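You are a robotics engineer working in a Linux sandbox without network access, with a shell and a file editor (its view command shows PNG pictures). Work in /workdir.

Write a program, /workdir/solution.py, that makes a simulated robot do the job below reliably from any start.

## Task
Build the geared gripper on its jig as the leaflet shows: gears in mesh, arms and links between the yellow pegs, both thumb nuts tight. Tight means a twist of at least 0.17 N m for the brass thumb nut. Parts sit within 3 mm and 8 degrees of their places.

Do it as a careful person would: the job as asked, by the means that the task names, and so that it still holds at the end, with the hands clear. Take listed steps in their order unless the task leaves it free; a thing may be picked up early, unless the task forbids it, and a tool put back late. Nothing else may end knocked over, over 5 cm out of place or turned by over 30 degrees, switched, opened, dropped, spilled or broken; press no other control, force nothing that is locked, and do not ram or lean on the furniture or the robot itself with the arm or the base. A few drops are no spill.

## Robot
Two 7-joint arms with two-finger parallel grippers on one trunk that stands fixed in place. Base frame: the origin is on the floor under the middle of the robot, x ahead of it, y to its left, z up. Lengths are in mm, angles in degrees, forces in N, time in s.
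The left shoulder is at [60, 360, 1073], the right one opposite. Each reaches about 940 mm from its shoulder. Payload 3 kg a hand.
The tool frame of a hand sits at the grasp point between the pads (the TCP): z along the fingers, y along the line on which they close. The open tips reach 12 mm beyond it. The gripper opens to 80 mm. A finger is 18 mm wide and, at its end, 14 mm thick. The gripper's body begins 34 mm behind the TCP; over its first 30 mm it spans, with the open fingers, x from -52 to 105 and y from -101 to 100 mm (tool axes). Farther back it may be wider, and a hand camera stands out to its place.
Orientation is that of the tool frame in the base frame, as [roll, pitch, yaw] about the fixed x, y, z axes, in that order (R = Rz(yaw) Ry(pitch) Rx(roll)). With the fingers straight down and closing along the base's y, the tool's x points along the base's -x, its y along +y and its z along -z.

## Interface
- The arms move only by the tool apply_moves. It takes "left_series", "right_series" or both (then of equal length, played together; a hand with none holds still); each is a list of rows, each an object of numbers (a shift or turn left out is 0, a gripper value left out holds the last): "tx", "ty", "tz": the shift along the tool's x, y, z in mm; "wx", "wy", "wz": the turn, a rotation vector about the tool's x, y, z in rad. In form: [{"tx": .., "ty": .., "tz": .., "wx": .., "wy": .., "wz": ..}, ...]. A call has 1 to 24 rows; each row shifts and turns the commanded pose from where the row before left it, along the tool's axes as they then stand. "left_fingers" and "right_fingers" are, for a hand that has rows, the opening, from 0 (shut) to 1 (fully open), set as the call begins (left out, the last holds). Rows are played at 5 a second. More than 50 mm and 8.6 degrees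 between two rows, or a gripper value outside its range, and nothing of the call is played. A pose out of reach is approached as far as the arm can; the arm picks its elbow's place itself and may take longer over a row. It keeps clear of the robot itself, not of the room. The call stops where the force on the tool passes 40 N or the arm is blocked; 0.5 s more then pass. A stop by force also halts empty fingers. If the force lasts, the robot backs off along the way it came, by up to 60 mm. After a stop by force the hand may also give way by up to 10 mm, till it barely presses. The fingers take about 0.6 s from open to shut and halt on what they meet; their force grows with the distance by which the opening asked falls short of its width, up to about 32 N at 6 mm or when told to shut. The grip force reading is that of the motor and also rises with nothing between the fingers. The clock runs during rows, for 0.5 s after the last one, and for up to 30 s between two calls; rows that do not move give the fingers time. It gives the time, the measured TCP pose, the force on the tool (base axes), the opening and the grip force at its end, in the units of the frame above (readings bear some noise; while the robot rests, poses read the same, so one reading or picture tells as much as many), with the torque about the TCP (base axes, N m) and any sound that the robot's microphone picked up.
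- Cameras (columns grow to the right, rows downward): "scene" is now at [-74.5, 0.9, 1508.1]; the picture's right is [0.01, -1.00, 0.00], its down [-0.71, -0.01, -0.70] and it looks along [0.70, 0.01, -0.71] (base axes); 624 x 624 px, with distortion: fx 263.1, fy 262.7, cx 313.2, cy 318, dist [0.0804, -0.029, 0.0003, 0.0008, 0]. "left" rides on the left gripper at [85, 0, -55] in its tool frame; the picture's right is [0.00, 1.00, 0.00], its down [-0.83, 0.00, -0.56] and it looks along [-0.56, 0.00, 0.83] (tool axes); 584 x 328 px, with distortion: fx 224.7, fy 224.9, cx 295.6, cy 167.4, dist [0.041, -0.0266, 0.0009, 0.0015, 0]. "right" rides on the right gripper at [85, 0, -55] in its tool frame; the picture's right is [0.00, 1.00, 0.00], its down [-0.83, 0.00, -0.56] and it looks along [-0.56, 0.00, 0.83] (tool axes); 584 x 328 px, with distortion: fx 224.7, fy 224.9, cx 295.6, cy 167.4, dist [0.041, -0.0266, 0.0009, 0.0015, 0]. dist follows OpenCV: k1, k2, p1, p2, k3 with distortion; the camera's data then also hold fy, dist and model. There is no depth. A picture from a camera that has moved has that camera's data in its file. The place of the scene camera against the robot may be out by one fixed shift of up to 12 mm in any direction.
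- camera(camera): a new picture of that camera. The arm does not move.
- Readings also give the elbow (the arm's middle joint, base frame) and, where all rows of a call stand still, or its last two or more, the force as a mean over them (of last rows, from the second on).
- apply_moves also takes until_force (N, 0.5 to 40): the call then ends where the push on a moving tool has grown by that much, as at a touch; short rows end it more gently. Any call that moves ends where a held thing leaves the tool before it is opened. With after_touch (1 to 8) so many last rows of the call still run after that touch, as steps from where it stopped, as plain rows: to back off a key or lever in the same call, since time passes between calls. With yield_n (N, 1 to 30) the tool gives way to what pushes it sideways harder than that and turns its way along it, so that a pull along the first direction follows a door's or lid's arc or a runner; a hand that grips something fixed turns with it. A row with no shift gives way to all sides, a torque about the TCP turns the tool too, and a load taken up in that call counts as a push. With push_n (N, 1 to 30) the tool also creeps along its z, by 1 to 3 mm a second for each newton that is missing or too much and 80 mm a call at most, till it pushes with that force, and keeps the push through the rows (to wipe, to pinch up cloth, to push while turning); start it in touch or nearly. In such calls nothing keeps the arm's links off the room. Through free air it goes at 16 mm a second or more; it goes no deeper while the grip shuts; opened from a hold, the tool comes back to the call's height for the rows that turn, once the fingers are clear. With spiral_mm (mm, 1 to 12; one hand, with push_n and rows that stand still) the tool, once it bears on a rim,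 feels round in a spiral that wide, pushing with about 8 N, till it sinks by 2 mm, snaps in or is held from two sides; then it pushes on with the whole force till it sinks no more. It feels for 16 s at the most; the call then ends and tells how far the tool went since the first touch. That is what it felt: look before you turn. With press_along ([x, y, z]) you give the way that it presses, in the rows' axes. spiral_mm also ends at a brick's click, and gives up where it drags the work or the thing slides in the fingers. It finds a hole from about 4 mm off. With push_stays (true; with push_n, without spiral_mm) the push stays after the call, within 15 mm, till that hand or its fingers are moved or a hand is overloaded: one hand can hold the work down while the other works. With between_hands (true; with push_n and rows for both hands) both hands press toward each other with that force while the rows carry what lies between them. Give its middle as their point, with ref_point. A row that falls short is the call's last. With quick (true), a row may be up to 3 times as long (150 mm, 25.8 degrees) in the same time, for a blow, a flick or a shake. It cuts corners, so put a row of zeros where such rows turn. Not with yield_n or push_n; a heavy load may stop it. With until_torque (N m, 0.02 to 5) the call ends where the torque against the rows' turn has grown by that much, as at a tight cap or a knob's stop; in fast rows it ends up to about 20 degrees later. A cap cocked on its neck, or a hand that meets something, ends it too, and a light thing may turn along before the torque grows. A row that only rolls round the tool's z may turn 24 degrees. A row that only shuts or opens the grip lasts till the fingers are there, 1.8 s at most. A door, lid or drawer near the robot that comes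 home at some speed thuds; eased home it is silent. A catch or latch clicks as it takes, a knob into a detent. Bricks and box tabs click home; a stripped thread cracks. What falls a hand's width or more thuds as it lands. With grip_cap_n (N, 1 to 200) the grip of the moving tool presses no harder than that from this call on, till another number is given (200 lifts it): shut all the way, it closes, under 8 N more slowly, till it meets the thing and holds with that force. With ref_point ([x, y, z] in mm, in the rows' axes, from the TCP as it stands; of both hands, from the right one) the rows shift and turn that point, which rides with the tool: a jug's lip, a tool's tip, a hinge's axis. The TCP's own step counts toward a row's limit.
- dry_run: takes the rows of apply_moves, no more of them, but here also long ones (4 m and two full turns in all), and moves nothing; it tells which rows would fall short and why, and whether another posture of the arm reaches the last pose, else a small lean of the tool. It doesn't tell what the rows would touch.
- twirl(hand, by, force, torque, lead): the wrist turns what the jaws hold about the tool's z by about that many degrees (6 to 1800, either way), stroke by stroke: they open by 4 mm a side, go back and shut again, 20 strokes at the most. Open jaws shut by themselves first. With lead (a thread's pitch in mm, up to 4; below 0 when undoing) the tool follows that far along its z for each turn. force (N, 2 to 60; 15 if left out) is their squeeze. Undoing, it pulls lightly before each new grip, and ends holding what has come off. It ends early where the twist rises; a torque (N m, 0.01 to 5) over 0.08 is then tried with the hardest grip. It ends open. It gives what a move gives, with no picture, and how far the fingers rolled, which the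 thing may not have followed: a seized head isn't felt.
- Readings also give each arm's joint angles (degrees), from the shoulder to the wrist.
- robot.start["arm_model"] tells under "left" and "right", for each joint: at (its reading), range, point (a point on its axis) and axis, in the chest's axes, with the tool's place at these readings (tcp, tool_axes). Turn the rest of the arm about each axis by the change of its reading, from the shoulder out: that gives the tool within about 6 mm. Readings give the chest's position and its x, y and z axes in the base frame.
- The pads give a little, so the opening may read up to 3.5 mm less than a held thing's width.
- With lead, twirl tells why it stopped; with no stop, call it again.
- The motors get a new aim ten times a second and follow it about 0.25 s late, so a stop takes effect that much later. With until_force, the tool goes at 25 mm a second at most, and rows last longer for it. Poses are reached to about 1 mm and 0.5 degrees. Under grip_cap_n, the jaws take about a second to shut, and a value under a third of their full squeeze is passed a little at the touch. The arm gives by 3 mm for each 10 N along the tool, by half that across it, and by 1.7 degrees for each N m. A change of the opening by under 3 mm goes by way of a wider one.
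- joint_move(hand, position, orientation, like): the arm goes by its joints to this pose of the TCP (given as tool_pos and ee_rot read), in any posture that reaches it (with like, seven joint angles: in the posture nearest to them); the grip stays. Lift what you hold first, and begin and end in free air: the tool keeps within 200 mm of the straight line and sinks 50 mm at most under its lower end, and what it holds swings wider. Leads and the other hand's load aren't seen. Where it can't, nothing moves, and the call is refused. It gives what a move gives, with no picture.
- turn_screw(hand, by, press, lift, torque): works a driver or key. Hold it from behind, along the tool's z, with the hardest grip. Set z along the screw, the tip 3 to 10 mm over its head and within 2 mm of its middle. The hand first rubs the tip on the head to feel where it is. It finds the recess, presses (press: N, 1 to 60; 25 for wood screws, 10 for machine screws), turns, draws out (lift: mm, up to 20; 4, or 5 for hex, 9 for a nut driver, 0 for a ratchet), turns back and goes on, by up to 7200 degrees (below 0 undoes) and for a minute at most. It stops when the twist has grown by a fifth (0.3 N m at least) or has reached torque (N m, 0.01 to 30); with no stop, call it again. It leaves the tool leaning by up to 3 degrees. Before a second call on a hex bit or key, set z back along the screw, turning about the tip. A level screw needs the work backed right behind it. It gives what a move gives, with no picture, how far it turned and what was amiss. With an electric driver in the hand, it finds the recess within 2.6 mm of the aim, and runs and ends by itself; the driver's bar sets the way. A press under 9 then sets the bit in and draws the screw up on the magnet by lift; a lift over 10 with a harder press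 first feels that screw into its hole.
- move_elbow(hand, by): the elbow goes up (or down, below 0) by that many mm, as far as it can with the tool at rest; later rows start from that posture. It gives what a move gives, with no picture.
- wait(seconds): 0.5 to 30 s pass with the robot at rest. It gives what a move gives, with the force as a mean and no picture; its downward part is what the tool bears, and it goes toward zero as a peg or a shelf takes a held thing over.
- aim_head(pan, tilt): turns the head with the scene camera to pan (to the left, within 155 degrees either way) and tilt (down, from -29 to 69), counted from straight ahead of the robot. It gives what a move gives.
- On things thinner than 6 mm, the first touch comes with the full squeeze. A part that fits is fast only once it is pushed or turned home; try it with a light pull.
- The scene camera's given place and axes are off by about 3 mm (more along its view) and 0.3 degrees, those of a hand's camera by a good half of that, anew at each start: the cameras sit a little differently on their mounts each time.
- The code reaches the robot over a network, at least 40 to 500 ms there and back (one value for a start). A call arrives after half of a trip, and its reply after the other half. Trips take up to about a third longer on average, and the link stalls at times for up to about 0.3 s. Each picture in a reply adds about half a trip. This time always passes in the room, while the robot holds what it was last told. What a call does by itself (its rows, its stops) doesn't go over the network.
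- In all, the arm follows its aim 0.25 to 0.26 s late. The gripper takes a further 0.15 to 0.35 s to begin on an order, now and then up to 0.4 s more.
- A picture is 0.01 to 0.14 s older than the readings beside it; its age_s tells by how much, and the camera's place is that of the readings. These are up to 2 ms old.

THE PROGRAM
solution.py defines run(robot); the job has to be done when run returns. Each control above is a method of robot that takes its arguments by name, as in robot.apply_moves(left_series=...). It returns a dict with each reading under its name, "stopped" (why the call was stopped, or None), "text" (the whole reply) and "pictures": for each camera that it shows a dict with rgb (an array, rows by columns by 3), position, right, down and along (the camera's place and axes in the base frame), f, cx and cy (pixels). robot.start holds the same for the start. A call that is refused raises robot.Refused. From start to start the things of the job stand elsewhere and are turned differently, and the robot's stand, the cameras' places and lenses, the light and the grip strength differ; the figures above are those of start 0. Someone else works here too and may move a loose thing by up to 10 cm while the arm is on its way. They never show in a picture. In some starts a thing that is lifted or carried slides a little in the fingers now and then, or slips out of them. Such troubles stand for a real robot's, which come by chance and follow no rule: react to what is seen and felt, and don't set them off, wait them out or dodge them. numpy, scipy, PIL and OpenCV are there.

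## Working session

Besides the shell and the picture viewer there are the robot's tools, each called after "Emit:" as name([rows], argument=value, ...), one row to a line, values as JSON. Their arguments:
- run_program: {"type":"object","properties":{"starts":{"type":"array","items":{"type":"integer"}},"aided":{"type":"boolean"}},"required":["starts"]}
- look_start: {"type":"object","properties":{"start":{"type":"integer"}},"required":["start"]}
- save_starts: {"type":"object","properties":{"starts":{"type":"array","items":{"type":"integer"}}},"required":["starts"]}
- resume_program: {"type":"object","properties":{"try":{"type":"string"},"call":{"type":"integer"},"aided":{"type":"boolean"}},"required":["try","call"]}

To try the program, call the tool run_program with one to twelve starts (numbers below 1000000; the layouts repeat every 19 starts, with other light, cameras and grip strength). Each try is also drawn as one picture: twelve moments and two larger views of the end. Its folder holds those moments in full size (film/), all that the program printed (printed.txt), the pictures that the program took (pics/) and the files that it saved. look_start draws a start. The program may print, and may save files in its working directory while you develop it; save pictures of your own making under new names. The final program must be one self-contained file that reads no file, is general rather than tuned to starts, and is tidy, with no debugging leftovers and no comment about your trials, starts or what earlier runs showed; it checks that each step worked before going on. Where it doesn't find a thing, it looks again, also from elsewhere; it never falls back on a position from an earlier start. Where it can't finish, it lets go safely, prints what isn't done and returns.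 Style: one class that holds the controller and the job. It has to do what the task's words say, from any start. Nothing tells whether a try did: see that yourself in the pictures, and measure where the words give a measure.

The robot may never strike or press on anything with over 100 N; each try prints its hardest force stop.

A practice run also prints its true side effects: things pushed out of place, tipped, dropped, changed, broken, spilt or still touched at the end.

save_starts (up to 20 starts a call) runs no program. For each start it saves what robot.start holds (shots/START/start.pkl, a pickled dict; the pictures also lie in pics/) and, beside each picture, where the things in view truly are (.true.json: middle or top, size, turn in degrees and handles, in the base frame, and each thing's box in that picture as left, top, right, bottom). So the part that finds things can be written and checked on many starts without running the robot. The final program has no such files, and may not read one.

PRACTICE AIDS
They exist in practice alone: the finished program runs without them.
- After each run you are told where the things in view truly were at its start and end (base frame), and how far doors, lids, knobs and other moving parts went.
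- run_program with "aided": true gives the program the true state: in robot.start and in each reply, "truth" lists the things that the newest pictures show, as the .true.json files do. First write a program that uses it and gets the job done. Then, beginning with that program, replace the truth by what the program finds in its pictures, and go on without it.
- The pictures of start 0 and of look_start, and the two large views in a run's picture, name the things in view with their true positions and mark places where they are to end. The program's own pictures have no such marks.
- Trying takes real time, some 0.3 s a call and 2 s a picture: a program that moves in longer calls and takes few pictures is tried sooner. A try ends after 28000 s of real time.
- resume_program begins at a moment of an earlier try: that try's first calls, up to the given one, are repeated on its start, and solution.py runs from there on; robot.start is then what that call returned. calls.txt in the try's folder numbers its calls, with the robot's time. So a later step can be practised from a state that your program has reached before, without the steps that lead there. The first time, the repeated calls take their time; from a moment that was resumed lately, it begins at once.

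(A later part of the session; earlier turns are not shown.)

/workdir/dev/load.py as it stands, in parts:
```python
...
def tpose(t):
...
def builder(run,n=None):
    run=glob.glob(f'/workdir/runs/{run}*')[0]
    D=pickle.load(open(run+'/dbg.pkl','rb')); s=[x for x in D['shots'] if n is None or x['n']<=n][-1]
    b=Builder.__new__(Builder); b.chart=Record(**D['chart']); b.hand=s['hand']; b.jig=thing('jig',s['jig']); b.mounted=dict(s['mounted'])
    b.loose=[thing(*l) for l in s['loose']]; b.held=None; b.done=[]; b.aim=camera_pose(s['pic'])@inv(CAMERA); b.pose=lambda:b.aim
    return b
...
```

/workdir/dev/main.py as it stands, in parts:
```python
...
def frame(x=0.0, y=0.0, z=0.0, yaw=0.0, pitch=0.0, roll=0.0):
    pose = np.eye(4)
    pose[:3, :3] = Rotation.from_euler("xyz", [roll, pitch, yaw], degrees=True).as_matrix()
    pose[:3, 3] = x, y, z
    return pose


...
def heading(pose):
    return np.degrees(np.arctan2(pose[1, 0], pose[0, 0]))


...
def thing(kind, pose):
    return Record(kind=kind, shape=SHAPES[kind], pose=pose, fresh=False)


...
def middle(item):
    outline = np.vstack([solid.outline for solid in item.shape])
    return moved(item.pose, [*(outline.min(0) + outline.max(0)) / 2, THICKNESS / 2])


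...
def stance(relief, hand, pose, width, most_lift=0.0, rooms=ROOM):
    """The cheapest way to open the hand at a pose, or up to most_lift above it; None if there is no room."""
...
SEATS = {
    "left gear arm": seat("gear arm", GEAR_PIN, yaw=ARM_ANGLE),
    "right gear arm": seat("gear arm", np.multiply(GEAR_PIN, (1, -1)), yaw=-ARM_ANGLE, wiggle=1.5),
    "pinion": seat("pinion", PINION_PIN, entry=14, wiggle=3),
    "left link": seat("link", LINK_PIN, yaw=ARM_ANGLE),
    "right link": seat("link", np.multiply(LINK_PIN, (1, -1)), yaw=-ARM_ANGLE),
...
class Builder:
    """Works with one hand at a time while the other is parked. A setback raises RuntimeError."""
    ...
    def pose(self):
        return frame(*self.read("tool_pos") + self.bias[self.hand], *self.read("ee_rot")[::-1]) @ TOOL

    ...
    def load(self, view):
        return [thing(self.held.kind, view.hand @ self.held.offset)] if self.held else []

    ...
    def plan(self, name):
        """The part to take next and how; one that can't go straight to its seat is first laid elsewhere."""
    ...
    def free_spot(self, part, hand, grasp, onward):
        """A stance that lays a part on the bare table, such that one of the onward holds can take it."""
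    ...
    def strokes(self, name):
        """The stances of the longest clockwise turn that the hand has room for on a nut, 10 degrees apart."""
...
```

View /workdir/pics/a.png

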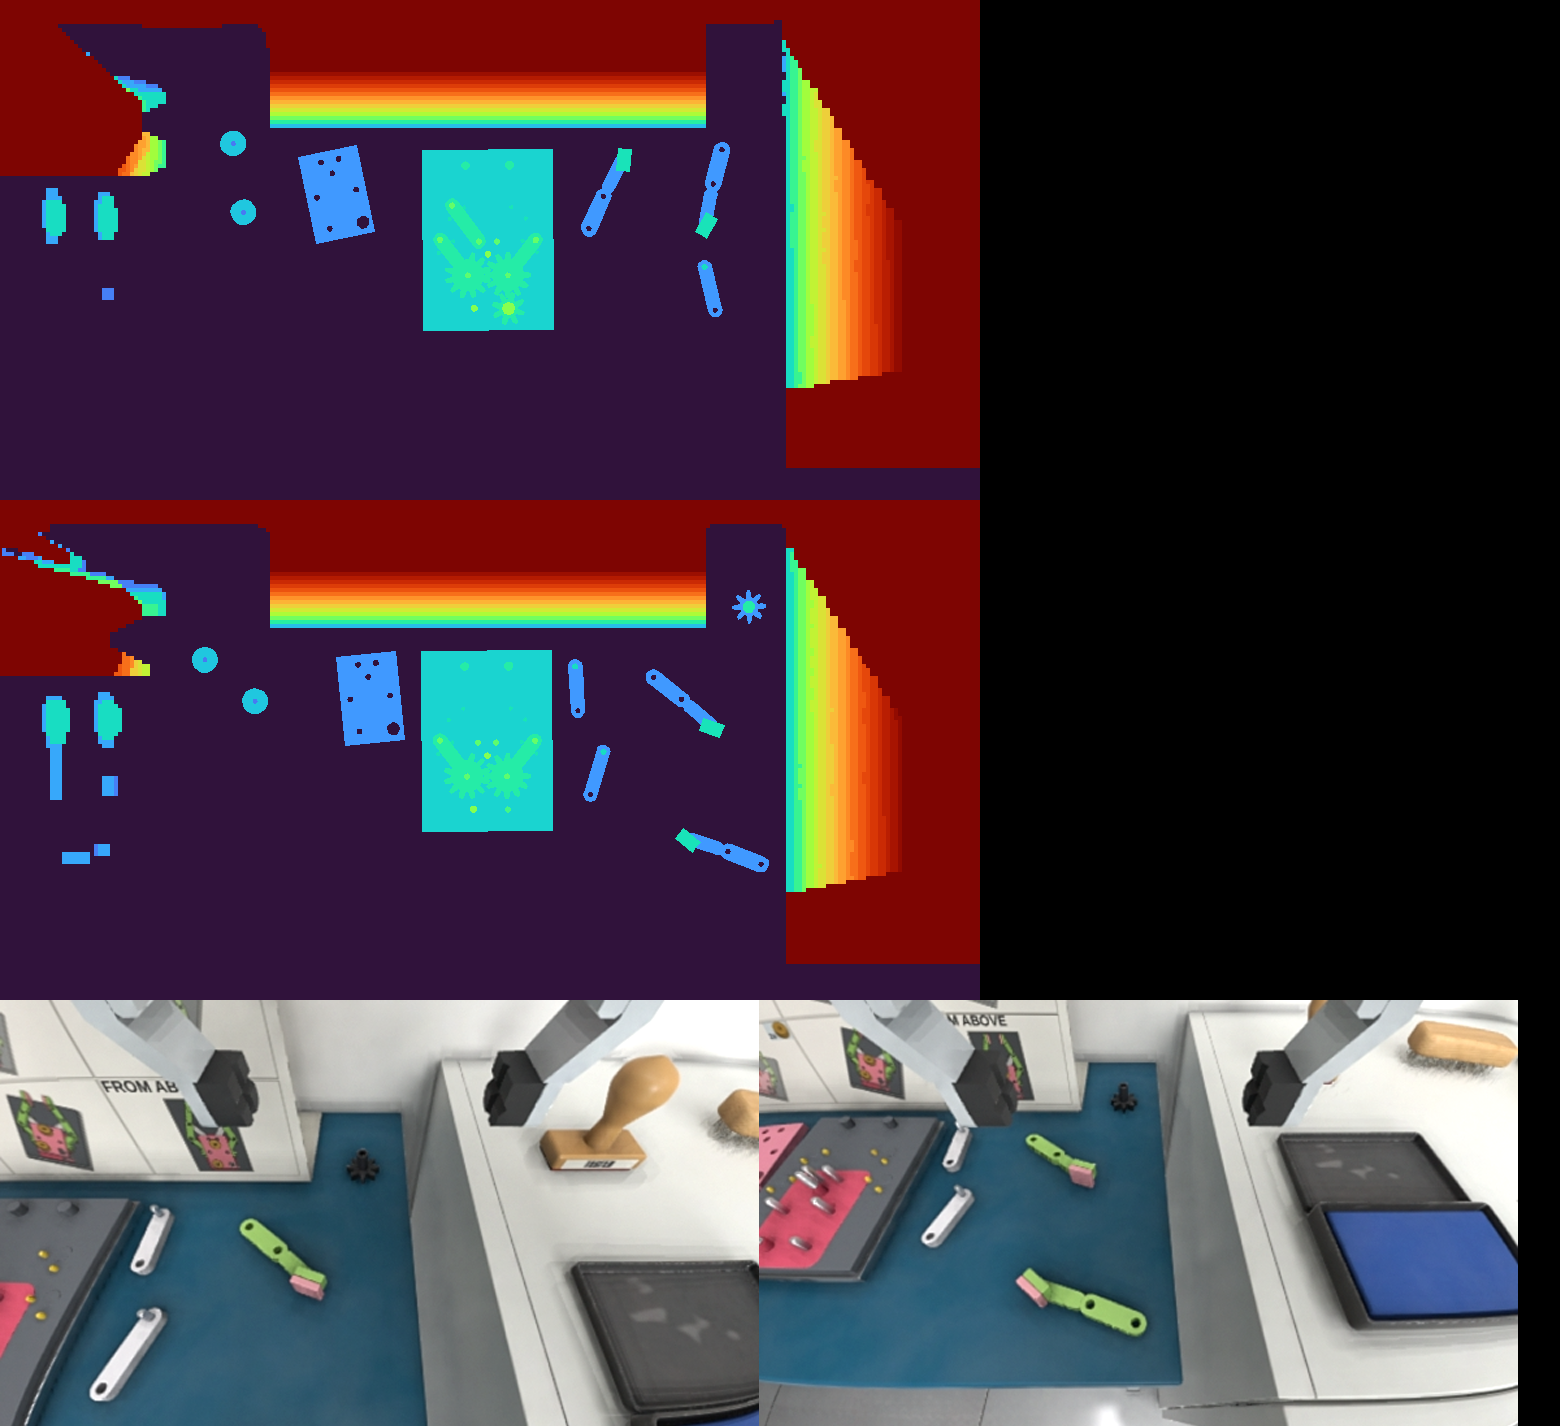

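```bash
cd /workdir/dev && cat > pl.py <<'E'
from load import *
import json,copy
NAMES=('gear arm','straight link','left jaw','right jaw','drive pinion','cover plate','brass thumb nut')
def layout(i):
    th={}
    for c in ['scene','left','right']:
        for t in json.load(open(f'/workdir/shots/{i}/pics/000_{c}.true.json'))['things']: th[(t['name'],tuple(t['centre']))]=t
    T=list(th.values()); g=lambda n:[t['centre'] for t in T if t['name']==n]
    J=g('gripper jig')[0][:2] if g('gripper jig') else np.add(g('ink pad')[0][:2],(67,440))
    return np.array(J,float),[tpose(t) for t in T if t['name'] in NAMES]
B0=builder('015_start9'); J0=np.array([667.,40])
def make(J,parts):
    b=Builder.__new__(Builder); d=J-J0; b.chart=copy.deepcopy(B0.chart); b.chart.ground=b.chart.ground+d; b.chart.jig=b.chart.jig+(*d,0); b.chart.table=740.
    b.jig=thing('jig',frame(J[0]-35,J[1],757.8)); b.mounted={}; b.loose=parts; b.held=None; b.hand='right'; b.aim=frame(*J,900); b.pose=lambda:b.aim; b.seek=lambda k:None
    return b
def sim(b):
    out=[]
    for name in SEATS:
        if not any(p.kind==SEATS[name].kind for p in b.loose): b.mounted[name]=SEATS[name].pose; out.append('?'); continue
        tag=''
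        for k in range(5):
            t0=time.process_time()
            try: take=b.plan(name)
            except RuntimeError as e:
                P=[p for p in b.loose if p.kind==SEATS[name].kind]
                tag+=f'FAIL[{e} {[(middle(p)[:2].round().tolist(),round(heading(p.pose))) for p in P]}]'; b.loose.remove(P[0]); break
            dt=time.process_time()-t0
            if dt>8: tag+='(%.0fs)'%dt
            b.hand=take.hand; b.aim=take.stance.pose; b.loose=[p for p in b.loose if p is not take.part]
            tag+=take.hand[0]+'%.0f'%take.cost
            if take.onward is None:
                if take.part.kind=='nut': tag+='s%d'%len(b.strokes(name))
                break
            sp=b.free_spot(take.part,take.hand,take.grasp,take.onward) or b.free_spot(take.part,take.hand,take.grasp,())
            if not sp: tag+='NOSPOT'; break
            b.loose.append(thing(take.part.kind,sp.pose@inv(take.grasp.pose))); tag+='>'
        else: tag+='LOOP'
        b.mounted[name]=SEATS[name].pose; out.append(tag)
    return out
if __name__=='__main__':
    from multiprocessing import Pool
    def one(i):
        J,P=layout(i); return f'{i} {J} '+' '.join(sim(make(J,P)))
    with Pool(2) as p:
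        for r in p.imap(one,[int(a) for a in sys.argv[1:]] or range(19)): print(r,flush=True)
E
time OMP_NUM_THREADS=1 python pl.py
```

```text
0 [717. -60.] r3 l5 r2 r2 r2 r1 r7 l5 l1s29 l2s29
1 [667.  40.] r3 l4 l1 l2 r2 r1 FAIL[no hand has room to take the right jaw [([693.0, -213.0], 4)]] l5 l1s29 l8s29
2 [667.  40.] r3 l4 r4 r2 r2 r2 r21>r1 l2 l1s29 l4s29
3 [717. -60.] r3 r3 FAIL[no hand has room to take the pinion [([713.0, -346.0], 84)]] r2 r3 r1 r27>r1 l2 l1s29 l1s29
4 [767.  90.] l4 l21>l3 r4 l2 l24>l5 r9>l2 r25>l2 l8 l1s29 FAIL[no hand has room to take the nut [([887.0, 354.0], -162)]]
5 [667. -10.] r3 l4 r5 r2 r2 r1 FAIL[no hand has room to take the right jaw [([722.0, -287.0], -8)]] l2 l1s29 FAIL[no hand has room to take the nut [([839.0, 243.0], -106)]]
6 [667. -10.] r3 l4 l1 l2 r16>r2 r1 r21>r1 l2 l1s29 l2s29
7 [717. -10.] r3 l4 l1 l2 r2 FAIL[no hand has room to take the left jaw [([644.0, -273.0], -157)]] r6>r1 l4 l1s29 FAIL[no hand has room to take the nut [([833.0, 234.0], 175)]]
8 [667. -10.] r3 l4 l1 l2 l2 r15>l2 r22>r1 l4 l1s29 l1s29
9 [667.  40.] r3 l4 FAIL[no hand has room to take the pinion [([800.0, -221.0], -157)]] l2 l28>l2 r9>l2 l5>l1 l6 l1s29 l4s29
10 [717. -60.] r3 l5 r4 r2 r2 l2 r6 r4 l2s29 l1s29
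11 [717. -10.] l4 l3 l1 l2 FAIL[no hand has room to take the link [([649.0, -229.0], 170)]] r2 r8 l4 l1s29 l1s29
12 [667. -10.] r3 l4 FAIL[no hand has room to take the pinion [([811.0, -266.0], 59)]] l2 l2 l1 r24>r1 l2 l1s29 l1s29
13 [717. -60.] r3 l5 FAIL[no hand has room to take the pinion [([767.0, -316.0], -173)]] l2 r2 r1 r7>r1 FAIL[no hand has room to take the cover [([750.0, 78.0], 100)]] l2s29 l4>l1s29
14 [667. -60.] r3 r3 l8 r2 r2 r1 r7 l2 l1s29 l5>l1s29
15 [667. -10.] r3 l4 l1 l2 l2 l1 r22>r1 l2 l1s29 l1s29
16 [667. -60.] r3 r3 r8 r2 r2 r1 r24>r1 r2 l2s29 l4>l1s29
17 [667. -60.] r3 r3 r1 r2 r2 r21>r1 r7 r1 l2s29 l1s29
18 [667. -10.] r3 l4 l1 l2 l2 r22>l2 FAIL[no hand has room to take the right jaw [([603.0, -269.0], 131)]] l1 l1s29 FAIL[no hand has room to take the nut [([773.0, 233.0], -106)]]
real	0m18.364s
user	0m26.578s
sys	0m5.610s
```

```bash
cd /workdir && ls && wc -l src/*.py dev/*.py && cat dev/mk.sh && cat src/a_shapes.py
```

```text
dev
lay.py
pics
runs
shots
solution.py
src
start0
   212 src/a_shapes.py
   304 src/b_vision.py
   186 src/c_space.py
   612 src/d_job.py
    13 dev/b1.py
    50 dev/ba1.py
    32 dev/ba2.py
    19 dev/ba3.py
    20 dev/ba4.py
    30 dev/ba5.py
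    57 dev/base.py
    29 dev/col.py
    12 dev/crop.py
     9 dev/d1.py
    14 dev/d2.py
    14 dev/d3.py
     7 dev/d4.py
    17 dev/e1.py
    91 dev/geo.py
     8 dev/j1.py
    73 dev/load.py
    13 dev/m1.py
  1314 dev/main.py
     8 dev/p1.py
    45 dev/pl.py
     5 dev/s1.py
    13 dev/show.py
     8 dev/t1.py
     9 dev/t2.py
    26 dev/v1.py
    13 dev/v2.py
    34 dev/v3.py
    14 dev/v4.py
    26 dev/v5.py
    12 dev/v6.py
    74 dev/z_debug.py
  3423 total
#!/bin/bash
cd /workdir; cat src/[a-y]_*.py > solution.py
[ "$1" = final ] || cat dev/z_debug.py >> solution.py
python -c "import ast;ast.parse(open('solution.py').read())" && wc -l solution.py
"""Builds the geared gripper on its jig.

Lengths are in mm and angles in degrees; a pose is a 4x4 matrix.  A hand's pose has its
origin at the TCP, x away from the hand camera, y along the closing line and z up the fingers.
"""
from functools import lru_cache
from itertools import groupby, product
from types import SimpleNamespace as Record

import cv2
import numpy as np
from numpy.linalg import inv, norm
from scipy import ndimage
from scipy.spatial.transform import Rotation

# ---------------------------------------------------------------- geometry


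def frame(x=0.0, y=0.0, z=0.0, yaw=0.0, pitch=0.0, roll=0.0):
    pose = np.eye(4)
    pose[:3, :3] = Rotation.from_euler("xyz", [roll, pitch, yaw], degrees=True).as_matrix()
    pose[:3, 3] = x, y, z
    return pose


def moved(pose, points):
    return np.asarray(points, float) @ pose[:3, :3].T + pose[:3, 3]


def raised(pose, by):
    return frame(z=by) @ pose


def heading(pose):
    return np.degrees(np.arctan2(pose[1, 0], pose[0, 0]))


def lean(pose):
    return np.degrees(np.arccos(np.clip(pose[2, 2], -1, 1)))


def wrap(angle, period=360.0):
    return (angle + period / 2) % period - period / 2


def near(pose, other, distance, angle):
    turn = np.degrees(np.arccos(np.clip((np.sum(pose[:3, :3] * other[:3, :3]) - 1) / 2, -1, 1)))
    return norm(pose[:3, 3] - other[:3, 3]) < distance and turn < angle


def between(start, end, share):
    step = inv(start) @ end
    step[:3, :3] = Rotation.from_rotvec(share * Rotation.from_matrix(step[:3, :3]).as_rotvec()).as_matrix()
    step[:3, 3] *= share
    return start @ step


def polar(radius, angle):
    angle = np.radians(angle)
    return np.stack([radius * np.cos(angle), radius * np.sin(angle)], -1)


def at_height(points, z):
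    return np.concatenate([points, np.zeros(points.shape[:-1] + (1,)) + np.asarray(z)[..., None]], -1)


def solve(errors, values, spread, tolerance):
    """Robust least squares; spread tells how far from zero each value is likely to be."""
    for _ in range(2):
        rest = errors(values)
        slopes = np.stack([(errors(values + nudge) - rest) / 0.01 for nudge in 0.01 * np.eye(len(values))], 1)
        step, prior = np.zeros(len(values)), np.asarray(spread, float) ** -2
        for _ in range(6):
            weighted = slopes.T / (1 + ((rest + slopes @ step) / tolerance) ** 2)
            step = -np.linalg.solve(weighted @ slopes + np.diag(prior), weighted @ rest + prior * values)
        values = values + step
    return values


# ---------------------------------------------------------------- shapes: each is a list of prisms


def disc(x, y, radius, corners=24):
    return polar(radius, np.arange(corners) * 360 / corners) + (x, y)


def box(x0, x1, y0, y1):
    (x0, x1), (y0, y1) = sorted((x0, x1)), sorted((y0, y1))
    return np.array([(x0, y0), (x1, y0), (x1, y1), (x0, y1)], float)


def hull(*outlines):
    return cv2.convexHull(np.vstack(outlines).astype(np.float32))[:, 0].astype(float)


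def bar(start, end, radius):
    return hull(disc(*start, radius), disc(*end, radius))


def cog(flank, angles):
    """Outline of a gear; flank lists (radius, half width) of a tooth from root to tip."""
    tooth = np.array([(r, -w) for r, w in flank] + list(flank[::-1]))
    return np.vstack([moved(frame(yaw=a), at_height(tooth, 0))[:, :2] for a in angles])


def prism(colour, outline, low, high, holes=()):
    """A prism, with points and outward normals spread along its outline and its holes."""
    rings = [outline] + [disc(*hole)[::-1] for hole in holes]
    points, normals, inner = [], [], []
    for number, ring in enumerate(rings):
        for a, b in zip(ring, np.roll(ring, -1, 0)):
            count = max(1, round(norm(b - a) / 2))
            points += [a + (b - a) * (k + 0.5) / count for k in range(count)]
            normals += [np.array([b[1] - a[1], a[0] - b[0], 0]) / norm(b - a)] * count
            inner += [number > 0] * count
    levels = np.linspace(low, high, int(np.ceil((high - low) / 2)) + 1)
    return Record(colour=colour, outline=outline, low=low, high=high,
                  slices=np.array([at_height(np.vstack(rings), z) for z in levels]),
                  ends=np.cumsum([0] + [len(ring) for ring in rings]),
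                  points=np.array(points), normals=np.array(normals), inner=np.array(inner))


def joined(*solids):
    """Prisms as one shape, without the edge points where one runs into another."""
    for solid in solids:
        probes = solid.points + 0.5 * solid.normals[:, :2]
        covers = [other.outline.astype(np.float32) for other in solids
                  if other is not solid and other.low < solid.high <= other.high]
        keep = [all(cv2.pointPolygonTest(cover, tuple(probe), False) < 0 for cover in covers) for probe in probes]
        solid.points, solid.normals, solid.inner = solid.points[keep], solid.normals[keep], solid.inner[keep]
    return list(solids)


def pin(x, y, low, high, radius=2.6, colour="steel"):
    return prism(colour, disc(x, y, radius, 10), low, high)


ARM, ARM_ANGLE, JAW_SPAN = 44.6, 37.5, (33.75, -11)
GEAR_PIN, LINK_PIN, PINION_PIN = (0, 20), (33.75, 9), (-33.3, -20)
STUDS = (20.8, 0), (-32.8, 14)
PEGS = (67.8, 23.6), (56.6, 38.1), (34.0, 34.7), (22.6, 49.1)
JIG_HEIGHT, COVER_SEAT, THICKNESS = 17.8, 8.3, 8.0


def both_sides(places):
    return [(x, side * y) for x, y in places for side in (1, -1)]


def jaw_shape(side):
    return joined(prism("green", bar((0, 0), (33.75, -11 * side), 7.6), 0, 8, [(0, 0, 3.2), (33.75, -11 * side, 3.2)]),
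                  prism("green", bar((44, -15 * side), (70, -25.1 * side), 6.3), 0, 8),
                  prism("green", box(61.1, 82.9, -21.2 * side, -28.2 * side), 0, 22),
                  prism("pink", box(61.1, 82.9, -28.2 * side, -34.2 * side), 0, 22))


SHAPES = {
    "jig": [prism("grey", box(-55, 125, -65, 65), -JIG_HEIGHT, -0.1),
            prism("red", hull(*[disc(-42, y, 8) for y in (26, -26)], *[disc(34, y, 12) for y in (22, -22)]), 0, 0),
            pin(*PINION_PIN, 0, 14)]
    + [pin(x, y, 0, 18.3) for x, y in both_sides([GEAR_PIN, LINK_PIN])]
    + [pin(x, y, 0, 25.5, 3.0) for x, y in STUDS]
    + [pin(x, y, 0, 4.5, 1.6, "yellow") for x, y in both_sides(PEGS)]
    + [pin(x, y, 0, 8, 4.0, "grey") for x, y in both_sides([(110, 22)])],
    "gear arm": joined(
        prism("green", np.vstack([cog([(15.5, 2.67), (19.5, 2.37), (22.9, 1.45)], 7.5 + 30 * np.arange(1, 11)),
                                  polar(15.7, [-34, -20, 0])]), 0, 8, [(0, 0, 3.05)]),
        prism("green", bar((12, 0), (ARM, 0), 6.6), 0, 8), pin(ARM, 0, 8, 20)),
    "link": [prism("white", bar((0, 0), (ARM, 0), 6.7), 0, 8, [(0, 0, 3.0)]), pin(ARM, 0, 8, 20)],
    "pinion": [prism("black", cog([(8.8, 2.3), (13.0, 2.3), (16.2, 1.2)], 22.5 + 45 * np.arange(8)), 0, 8),
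               prism("black", disc(0, 0, 6.0, 8), 8, 26)],
    "left jaw": jaw_shape(1),
    "right jaw": jaw_shape(-1),
    "cover": [prism("pink", box(-44.8, 43.1, -29.6, 29.6), 0, 8,
                    [(x, y, 3.4) for x, y in both_sides([GEAR_PIN, LINK_PIN]) + list(STUDS)]
                    + [(*PINION_PIN, 6.85)])],
    "nut": [prism("brass", disc(0, 0, 12.5), 4.5, 15, [(0, 0, 3.0)]), pin(0, 0, 0, 4.5, 6.0, "collar")],
}
PARTS = [kind for kind in SHAPES if kind != "jig"]
SYMMETRY = {"pinion": 45, "nut": 5}
# Poses that look much like the true one from afar.
LOOKALIKES = {"link": [frame(ARM, yaw=180)], "cover": [frame(-1.7, yaw=180)], "pinion": [frame(yaw=15), frame(yaw=30)]}
# A finger in three steps from its tip: thickness, lower and upper end.
FINGER = (14, -12, 10), (20, 10, 19), (26, 19, 34)


def fingers(opening):
    return [prism("finger", box(-9, 9, side * opening / 2, side * (opening / 2 + thickness)), low, high)
            for side in (1, -1) for thickness, low, high in FINGER]


def thing(kind, pose):
    return Record(kind=kind, shape=SHAPES[kind], pose=pose, fresh=False)


def carried(things, pose):
    """The things, moved as one body that brings the first of them to the pose."""
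    return [thing(item.kind, pose @ inv(things[0].pose) @ item.pose) for item in things]


def corners(item):
    return moved(item.pose, np.vstack([solid.slices[0] for solid in item.shape]))


def middle(item):
    outline = np.vstack([solid.outline for solid in item.shape])
    return moved(item.pose, [*(outline.min(0) + outline.max(0)) / 2, THICKNESS / 2])


def footprint(kind):
    return sum(cv2.contourArea(solid.outline.astype(np.float32)) for solid in SHAPES[kind])
```

```bash
cd /workdir && cat src/b_vision.py
```

```text
# ---------------------------------------------------------------- vision

# Logarithms of red over green and of blue over green.
HUES = {"table": (-0.67, 0.22), "blue": (-0.75, 0.75), "neutral": (0.0, 0.03), "green": (-0.24, -0.62),
        "brass": (0.25, -1.0), "pink": (0.49, 0.13), "red": (0.92, 0.22)}
# Logarithm of the brightness over that of the table.
SHADES = {"black": (-9, 0.25), "grey": (-0.35, 0.6), "white": (0.5, 9)}
# What falls off across the upper edge of a thing of this colour; across the whole outline of a black one.
CONTRASTS = {"green": lambda r, g, b: g, "white": lambda r, g, b: g, "brass": lambda r, g, b: r,
             "pink": lambda r, g, b: 0.6 * r + 0.4 * b, "red": lambda r, g, b: r - g,
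             "black": lambda *rgb: -np.ptp(rgb, axis=0)}
FLAT = 30, 30, 0, 30, 0, 0
# The share of its edges that must be found for a thing to count as seen.
SURE = {"jig": 0.5, "gear arm": 0.65, "link": 0.7, "pinion": 0.42, "left jaw": 0.6, "right jaw": 0.6,
        "cover": 0.65, "nut": 0.6}


def camera_pose(picture):
    pose = frame(*picture["position"])
    pose[:3, :3] = Rotation.from_matrix(np.transpose([picture[axis] for axis in ("right", "down", "along")])).as_matrix()
    return pose


def make_view(picture, pose, occluders=()):
    """A picture, taken by a camera at pose, with a mask for each colour."""
    rgb = picture["rgb"].astype(np.float32)
    log = np.log(cv2.GaussianBlur(rgb, (0, 0), 0.8) + 1)
    hue = np.argmin([np.hypot(log[..., 0] - log[..., 1] - red, log[..., 2] - log[..., 1] - blue)
                     for red, blue in HUES.values()], axis=0)
    masks = {name: hue == number for number, name in enumerate(HUES)}
    shade = log[..., 1] - np.median(log[..., 1][masks["table"]] if masks["table"].any() else log[..., 1])
    masks.update({name: masks["neutral"] & (low < shade) & (shade < high) for name, (low, high) in SHADES.items()})
    masks["blackish"] = grown(masks["black"], 2)
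    masks["lit table"] = masks["table"] & (np.abs(shade) < 0.55)
    return Record(rgb=rgb, pose=pose, occluders=list(occluders), masks=masks, dist=picture["dist"],
                  focal=np.array([picture["f"], picture["fy"]]), centre=np.array([picture["cx"], picture["cy"]]))


def project(view, points):
    local = (points - view.pose[:3, 3]) @ view.pose[:3, :3]
    depth = np.maximum(local[..., 2:], norm(local[..., :2], axis=-1, keepdims=True) / 20 + 1e-6)
    x, y = np.moveaxis(local[..., :2] / depth, -1, 0)
    k1, k2, p1, p2, _ = view.dist
    square = np.minimum(x * x + y * y, 3.0)
    radial = 1 + k1 * square + k2 * square ** 2
    lens = [x * radial + 2 * p1 * x * y + p2 * (square + 2 * x * x),
            y * radial + 2 * p2 * x * y + p1 * (square + 2 * y * y)]
    return np.stack(lens, -1) * view.focal + view.centre


def sample(image, pixels, outside=0.0, method=cv2.INTER_LINEAR):
    where = np.asarray(pixels, np.float32).reshape(len(pixels), -1, 2)
    values = cv2.remap(image.astype(np.float32, copy=False), where, None, method, borderValue=outside)
    return values.reshape(pixels.shape[:-1])


def paint(things, to_pixels, size, value):
    """Draws things slice by slice from below; value(thing, prism, height) gives each slice's shade."""
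    slices = []
    for item in things:
        for solid in item.shape:
            points = moved(item.pose, solid.slices)
            pixels = np.round(8 * to_pixels(points)).astype(np.int32)
            slices += [(height, item, solid, rings) for height, rings in zip(points[..., 2].max(1), pixels)]
    image = np.zeros(size, np.float32)
    for height, item, solid, rings in sorted(slices, key=lambda entry: entry[0]):
        polygons = [rings[start:end] for start, end in zip(solid.ends, solid.ends[1:])]
        cv2.fillPoly(image, polygons, float(value(item, solid, height)), shift=3)
    return image


def outline_mask(view, things):
    return paint(things, lambda points: project(view, points), view.rgb.shape[:2], lambda *_: 1) > 0


def trace(view, things, others, span):
    """Finds the edges of things within span pixels of where they are expected.

    Gives the edge points, their places and normals in the picture, and how many should have shown.
    """
    colours = list(CONTRASTS)
    own = {id(item) for item in things}

    def label(item, solid, _):
        return (colours + ["steel", solid.colour]).index(solid.colour) + 1 + 10 * (id(item) in own)

    labels = paint(things + list(others) + view.occluders, lambda p: project(view, p), view.rgb.shape[:2], label)
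    steps = np.arange(-span - 2, span + 2.1, 0.5)
    found, expected = [(np.zeros((0, 3)), np.zeros((0, 2)), np.zeros((0, 2)))], 0
    for item, solid in [(item, solid) for item in things for solid in item.shape if solid.colour in colours]:
        eye = moved(inv(item.pose), view.pose[:3, 3])
        near, far = (solid.high, solid.low) if eye[2] > solid.low else (solid.low, solid.high)
        side_shows = np.sum((eye[:2] - solid.points) * solid.normals[:, :2], 1) > 0
        local = at_height(solid.points, np.where(side_shows & (solid.colour == "black"), far, near))
        points = moved(item.pose, local)
        pixels = project(view, points)
        along = project(view, moved(item.pose, local + 0.2 * np.cross((0, 0, 1), solid.normals))) - pixels
        along /= norm(along, axis=1, keepdims=True) + 1e-9
        out = along[:, ::-1] * (1, -1)
        out *= np.sign(np.sum(out * (project(view, moved(item.pose, local + 0.2 * solid.normals)) - pixels), 1))[:, None]
        number = colours.index(solid.colour) + 1
        inside = sample(labels, pixels - 1.5 * out, -1, cv2.INTER_NEAREST)
        beyond = sample(labels, pixels + 2.0 * out, -1, cv2.INTER_NEAREST)
        if solid.colour == "black":
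            open_edge = (beyond % 10 < number)
        else:
            open_edge = (solid.inner | side_shows | (beyond % 10 != number)) & (beyond % 10 != len(colours) + 1)
        shows = (inside == number + 10) & (beyond >= 0) & open_edge
        expected += shows.sum()
        lines = pixels[:, None] + steps[:, None] * out[:, None]
        contrast = CONTRASTS[solid.colour](*cv2.split(view.rgb))
        profile = np.mean([sample(contrast, lines + k * along[:, None]) for k in (-0.7, 0, 0.7)], 0)
        fall = -2 * ndimage.gaussian_filter1d(profile, 1.4, axis=1, order=1)
        mask = view.masks[{"white": "neutral", "black": "blackish"}.get(solid.colour, solid.colour)]
        coloured = sample(mask, lines - 2.0 * out[:, None]) > 0.3
        peak = (fall >= np.roll(fall, 1, 1)) & (fall >= np.roll(fall, -1, 1)) & (np.abs(steps) <= span)
        strength = fall * (peak & coloured) / (1 + (steps / span) ** 2)
        best, rows = np.clip(strength.argmax(1), 1, len(steps) - 2), np.arange(len(pixels))
        before, top, after = (fall[rows, best + k] for k in (-1, 0, 1))
        offset = steps[best] + 0.25 * (before - after) / np.minimum(before - 2 * top + after, -1e-6)
        good = shows & (strength[rows, best] > 2.0)
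        found.append((points[good], (pixels + offset[:, None] * out)[good], out[good]))
    return (*map(np.vstack, zip(*found)), expected)


def edge_errors(view, edges, change=np.eye(4)):
    points, pixels, normals, _ = edges
    return np.sum((project(view, moved(change, points)) - pixels) * normals, 1)


def fit(views, things, others=(), freedom=FLAT, pivot=None, spans=(5, 3, 2)):
    """Moves things as one body onto their edges in the views.

    freedom tells how far they may be off about the pivot: x, y, z, yaw, pitch, roll.
    Gives the first thing's pose and the share of the expected edges that were found there.
    """
    pivot = things[0].pose if pivot is None else pivot
    free = np.flatnonzero(freedom)

    def change(values):
        return pivot @ frame(*np.eye(6)[:, free] @ values) @ inv(pivot)

    values = np.zeros(len(free))
    for span in spans:
        current = change(values)
        edges = [trace(view, carried(things, current @ things[0].pose), others, span) for view in views]

        def errors(trial):
            step = change(trial) @ inv(current)
            return np.concatenate([edge_errors(view, found, step) for view, found in zip(views, edges)])

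        values = solve(errors, values, np.array(freedom)[free], span / 5)
    expected = sum(found[3] for found in edges)
    return change(values) @ things[0].pose, np.sum(np.abs(errors(values)) < 0.8) / max(expected, 25)


def search(view, things, height, centre, radius, period=360, count=3, cell=3.0):
    """Likely poses, with scores, of the body that things make up, lying level with its middle near the centre."""
    anchor = frame(*moved(inv(things[0].pose), middle(things[0]))[:2])
    colours = list({solid.colour for item in things for solid in item.shape} & set(view.masks))
    eye, centre, reach = view.pose[:3, 3], np.array(centre[:2]), int(radius / cell)
    half = int((norm(np.ptp(corners(things[0])[:, :2], axis=0)) / 2 + 40) / cell)
    axis = cell * np.arange(-half - reach, half + reach + 1)
    ground = np.stack(np.meshgrid(centre[0] + axis, centre[1] + axis), -1)
    pixels, hidden = project(view, at_height(ground, height)), outline_mask(view, view.occluders)
    seen = [sample(np.where(hidden, 0.3, view.masks[colour]), pixels, 0.3) for colour in colours]

    def to_cells(points):
        on_ground = eye[:2] + (points[..., :2] - eye[:2]) * (height - eye[2]) / (points[..., 2:] - eye[2])
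        return 2 * ((on_ground - centre) / cell + half) + 0.5

    turns, scores = np.arange(0, period, 5.0), []
    for turn in turns:
        plan = paint(carried(things, frame(*centre, height, turn) @ inv(anchor)), to_cells, (4 * half + 2,) * 2,
                     lambda _, solid, __: (colours + [solid.colour]).index(solid.colour) + 1)
        score = 0
        for number, image in enumerate(seen, 1):
            face = plan == number
            border = grown(face, 5) & ~face & (plan <= len(colours))
            weights = 4 * (face - border * face.sum() / max(border.sum(), 1)) / np.sum(plan > 0)
            weights = cv2.resize(weights.astype(np.float32), None, fx=0.5, fy=0.5, interpolation=cv2.INTER_AREA)
            score = score + cv2.matchTemplate(image, weights, cv2.TM_CCORR)
        scores.append(score)
    scores, poses = np.array(scores), []
    for _ in range(min(count, len(turns))):
        turn, row, column = np.unravel_index(scores.argmax(), scores.shape)
        poses.append((frame(*ground[row + half, column + half], height, turns[turn]) @ inv(anchor), scores.max()))
        scores[np.abs(wrap(turns - turns[turn], period)) < period / 10] = -1
    return poses


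def ground_point(view, pixel, height):
    ray = cv2.undistortPoints(np.array([[(pixel - view.centre) / view.focal]]), np.eye(3), np.array(view.dist))
    ray = view.pose[:3, :3] @ [*ray.ravel(), 1]
    return view.pose[:3, 3] + ray * (height - view.pose[2, 3]) / min(ray[2], -0.01)


def grown(mask, pixels):
    return cv2.dilate(mask.astype(np.uint8), np.ones((2 * pixels + 1,) * 2, np.uint8)) > 0


def patches(mask):
    """The connected patches of a mask, largest first, each with its middle pixel."""
    mask = cv2.morphologyEx(mask.astype(np.uint8), cv2.MORPH_OPEN, np.ones((3, 3), np.uint8))
    _, labels, stats, middles = cv2.connectedComponentsWithStats(mask)
    return [(labels == number, middles[number]) for number in np.argsort(-stats[1:, 4])[:12] + 1
            if stats[number, 4] >= 40]


def in_sight(view, item, others=()):
    """The share of a thing that the view shows, and how much of that has the thing's colour."""
    plain = Record(**{**vars(view), "centre": view.centre + 150})
    whole = paint([item], lambda points: project(plain, points), np.add(view.rgb.shape[:2], 300), lambda *_: 1)
    shown = paint([item, *others, *view.occluders], lambda points: project(view, points), view.rgb.shape[:2],
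                  lambda owner, *_: owner is item) > 0
    colours = {solid.colour for solid in item.shape} & set(view.masks)
    coloured = np.any([view.masks[name] for name in colours | ({"grey"} if "white" in colours else set())], 0)
    return np.array([shown.sum() / max(whole.sum(), 1), coloured[shown].sum() / max(shown.sum(), 1)])


def misfit(view, item, region):
    """How much of the colour spread in a region of the picture the faces of a thing leave unexplained."""
    def face(_, solid, height):
        top = height > moved(item.pose, at_height(solid.outline, solid.high))[:, 2].max() - 0.01
        return 1 + 2 * [other.colour for other in item.shape].index(solid.colour) + top

    faces = paint([item], lambda points: project(view, points), region.shape, face)[region]
    colours = view.rgb[region]
    spread = sum(colours[faces == number].var(0).sum() * np.mean(faces == number) for number in np.unique(faces))
    return spread / colours.var(0).sum()


def recognise(view, patch, centre, kinds, height, others):
    """The part that best explains a patch of colour, or None."""
    tries = []
    for kind in kinds:
        for pose, score in search(view, [thing(kind, frame())], height, centre, 33, SYMMETRY.get(kind, 360)):
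            for other in [frame(), *LOOKALIKES.get(kind, [])] if score > 0.4 else []:
                found, quality = fit([view], [thing(kind, pose @ other)], others, spans=(7, 4, 2, 2))
                if quality > SURE[kind]:
                    tries.append(thing(kind, found))
    region = grown(patch | outline_mask(view, tries), 2) & ~outline_mask(view, others + view.occluders)
    best = min(tries, key=lambda item: misfit(view, item, region), default=None)
    return best if best and np.all(in_sight(view, best, others) > (0.75, 0.45)) else None


def detect(view, kinds, height, others):
    """The parts of these kinds that lie level on the table, besides the things that are known."""
    found = []
    for colour in dict.fromkeys(SHAPES[kind][0].colour for kind in kinds):
        explained = grown(outline_mask(view, others + found + view.occluders), 2)
        for patch, pixel in patches(view.masks[colour] & ~explained):
            centre = ground_point(view, pixel, height + THICKNESS / 2)
            distance = norm(centre - view.pose[:3, 3])
            area = patch.sum() * (distance / view.focal[0]) ** 2
            around = grown(patch, 8) & ~grown(patch, 4) & ~explained
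            if distance < 420 and area < 20000 and view.masks["table"][around].sum() > 0.5 * around.sum():
                alike = [kind for kind in kinds if SHAPES[kind][0].colour == colour and area > 0.4 * footprint(kind)]
                item = recognise(view, patch, centre, alike, height, others + found)
                found += [item] if item else []
    return found


def spot_jig(view):
    """The jig, found by its red plate, whose size in the picture also tells its height; or None."""
    plate = cv2.contourArea(SHAPES["jig"][1].outline.astype(np.float32))
    for patch, _ in patches(view.masks["red"])[:4]:
        rim = cv2.convexHull(cv2.findNonZero(patch.astype(np.uint8)))[:, 0].astype(float)
        below = np.array([ground_point(view, pixel, view.pose[2, 3] - 100)[:2] for pixel in rim], np.float32)
        height = view.pose[2, 3] - 100 * np.sqrt(plate / max(cv2.contourArea(below), 1))
        if not 80 < view.pose[2, 3] - height < 500:
            continue
        centre = ground_point(view, rim.mean(0), height)
        for guess, score in search(view, [thing("jig", frame())], height, centre, 60, count=1):
            pose, quality = fit([view], [thing("jig", guess)], (), (30, 30, 30, 30, 0, 0), spans=(6, 4, 2))
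            if score > 0.35 and quality > 0.7:
                return thing("jig", pose)
    return None


def adjust_camera(views, guesses, jig):
    """The correction of the camera's pose that makes views of the jig agree.

    Sets the views right, and also gives the jig's pose and the share of its edges that fit.
    """
    reported, values = [view.pose for view in views], np.zeros(9)

    def jig_pose(trial):
        return jig @ frame(*trial[6:8], 0, trial[8])

    def errors(trial):
        for view, pose in zip(views, reported):
            view.pose = pose @ frame(*trial[:6])
        return np.concatenate([edge_errors(view, found, jig_pose(trial) @ inv(guess))
                               for view, found, guess in zip(views, edges, guesses)])

    for tolerance in (5, 0.4, 0.4):
        edges = [trace(view, [thing("jig", guess)], (), 2) for view, guess in zip(views, guesses)]
        values = solve(errors, values, (10, 10, 10, 1, 1, 1, 30, 30, 30), tolerance)
        quality = np.sum(np.abs(errors(values)) < 0.8) / sum(found[3] for found in edges)
        guesses = [jig_pose(values)] * len(views)
    return frame(*values[:6]), jig_pose(values), quality
```

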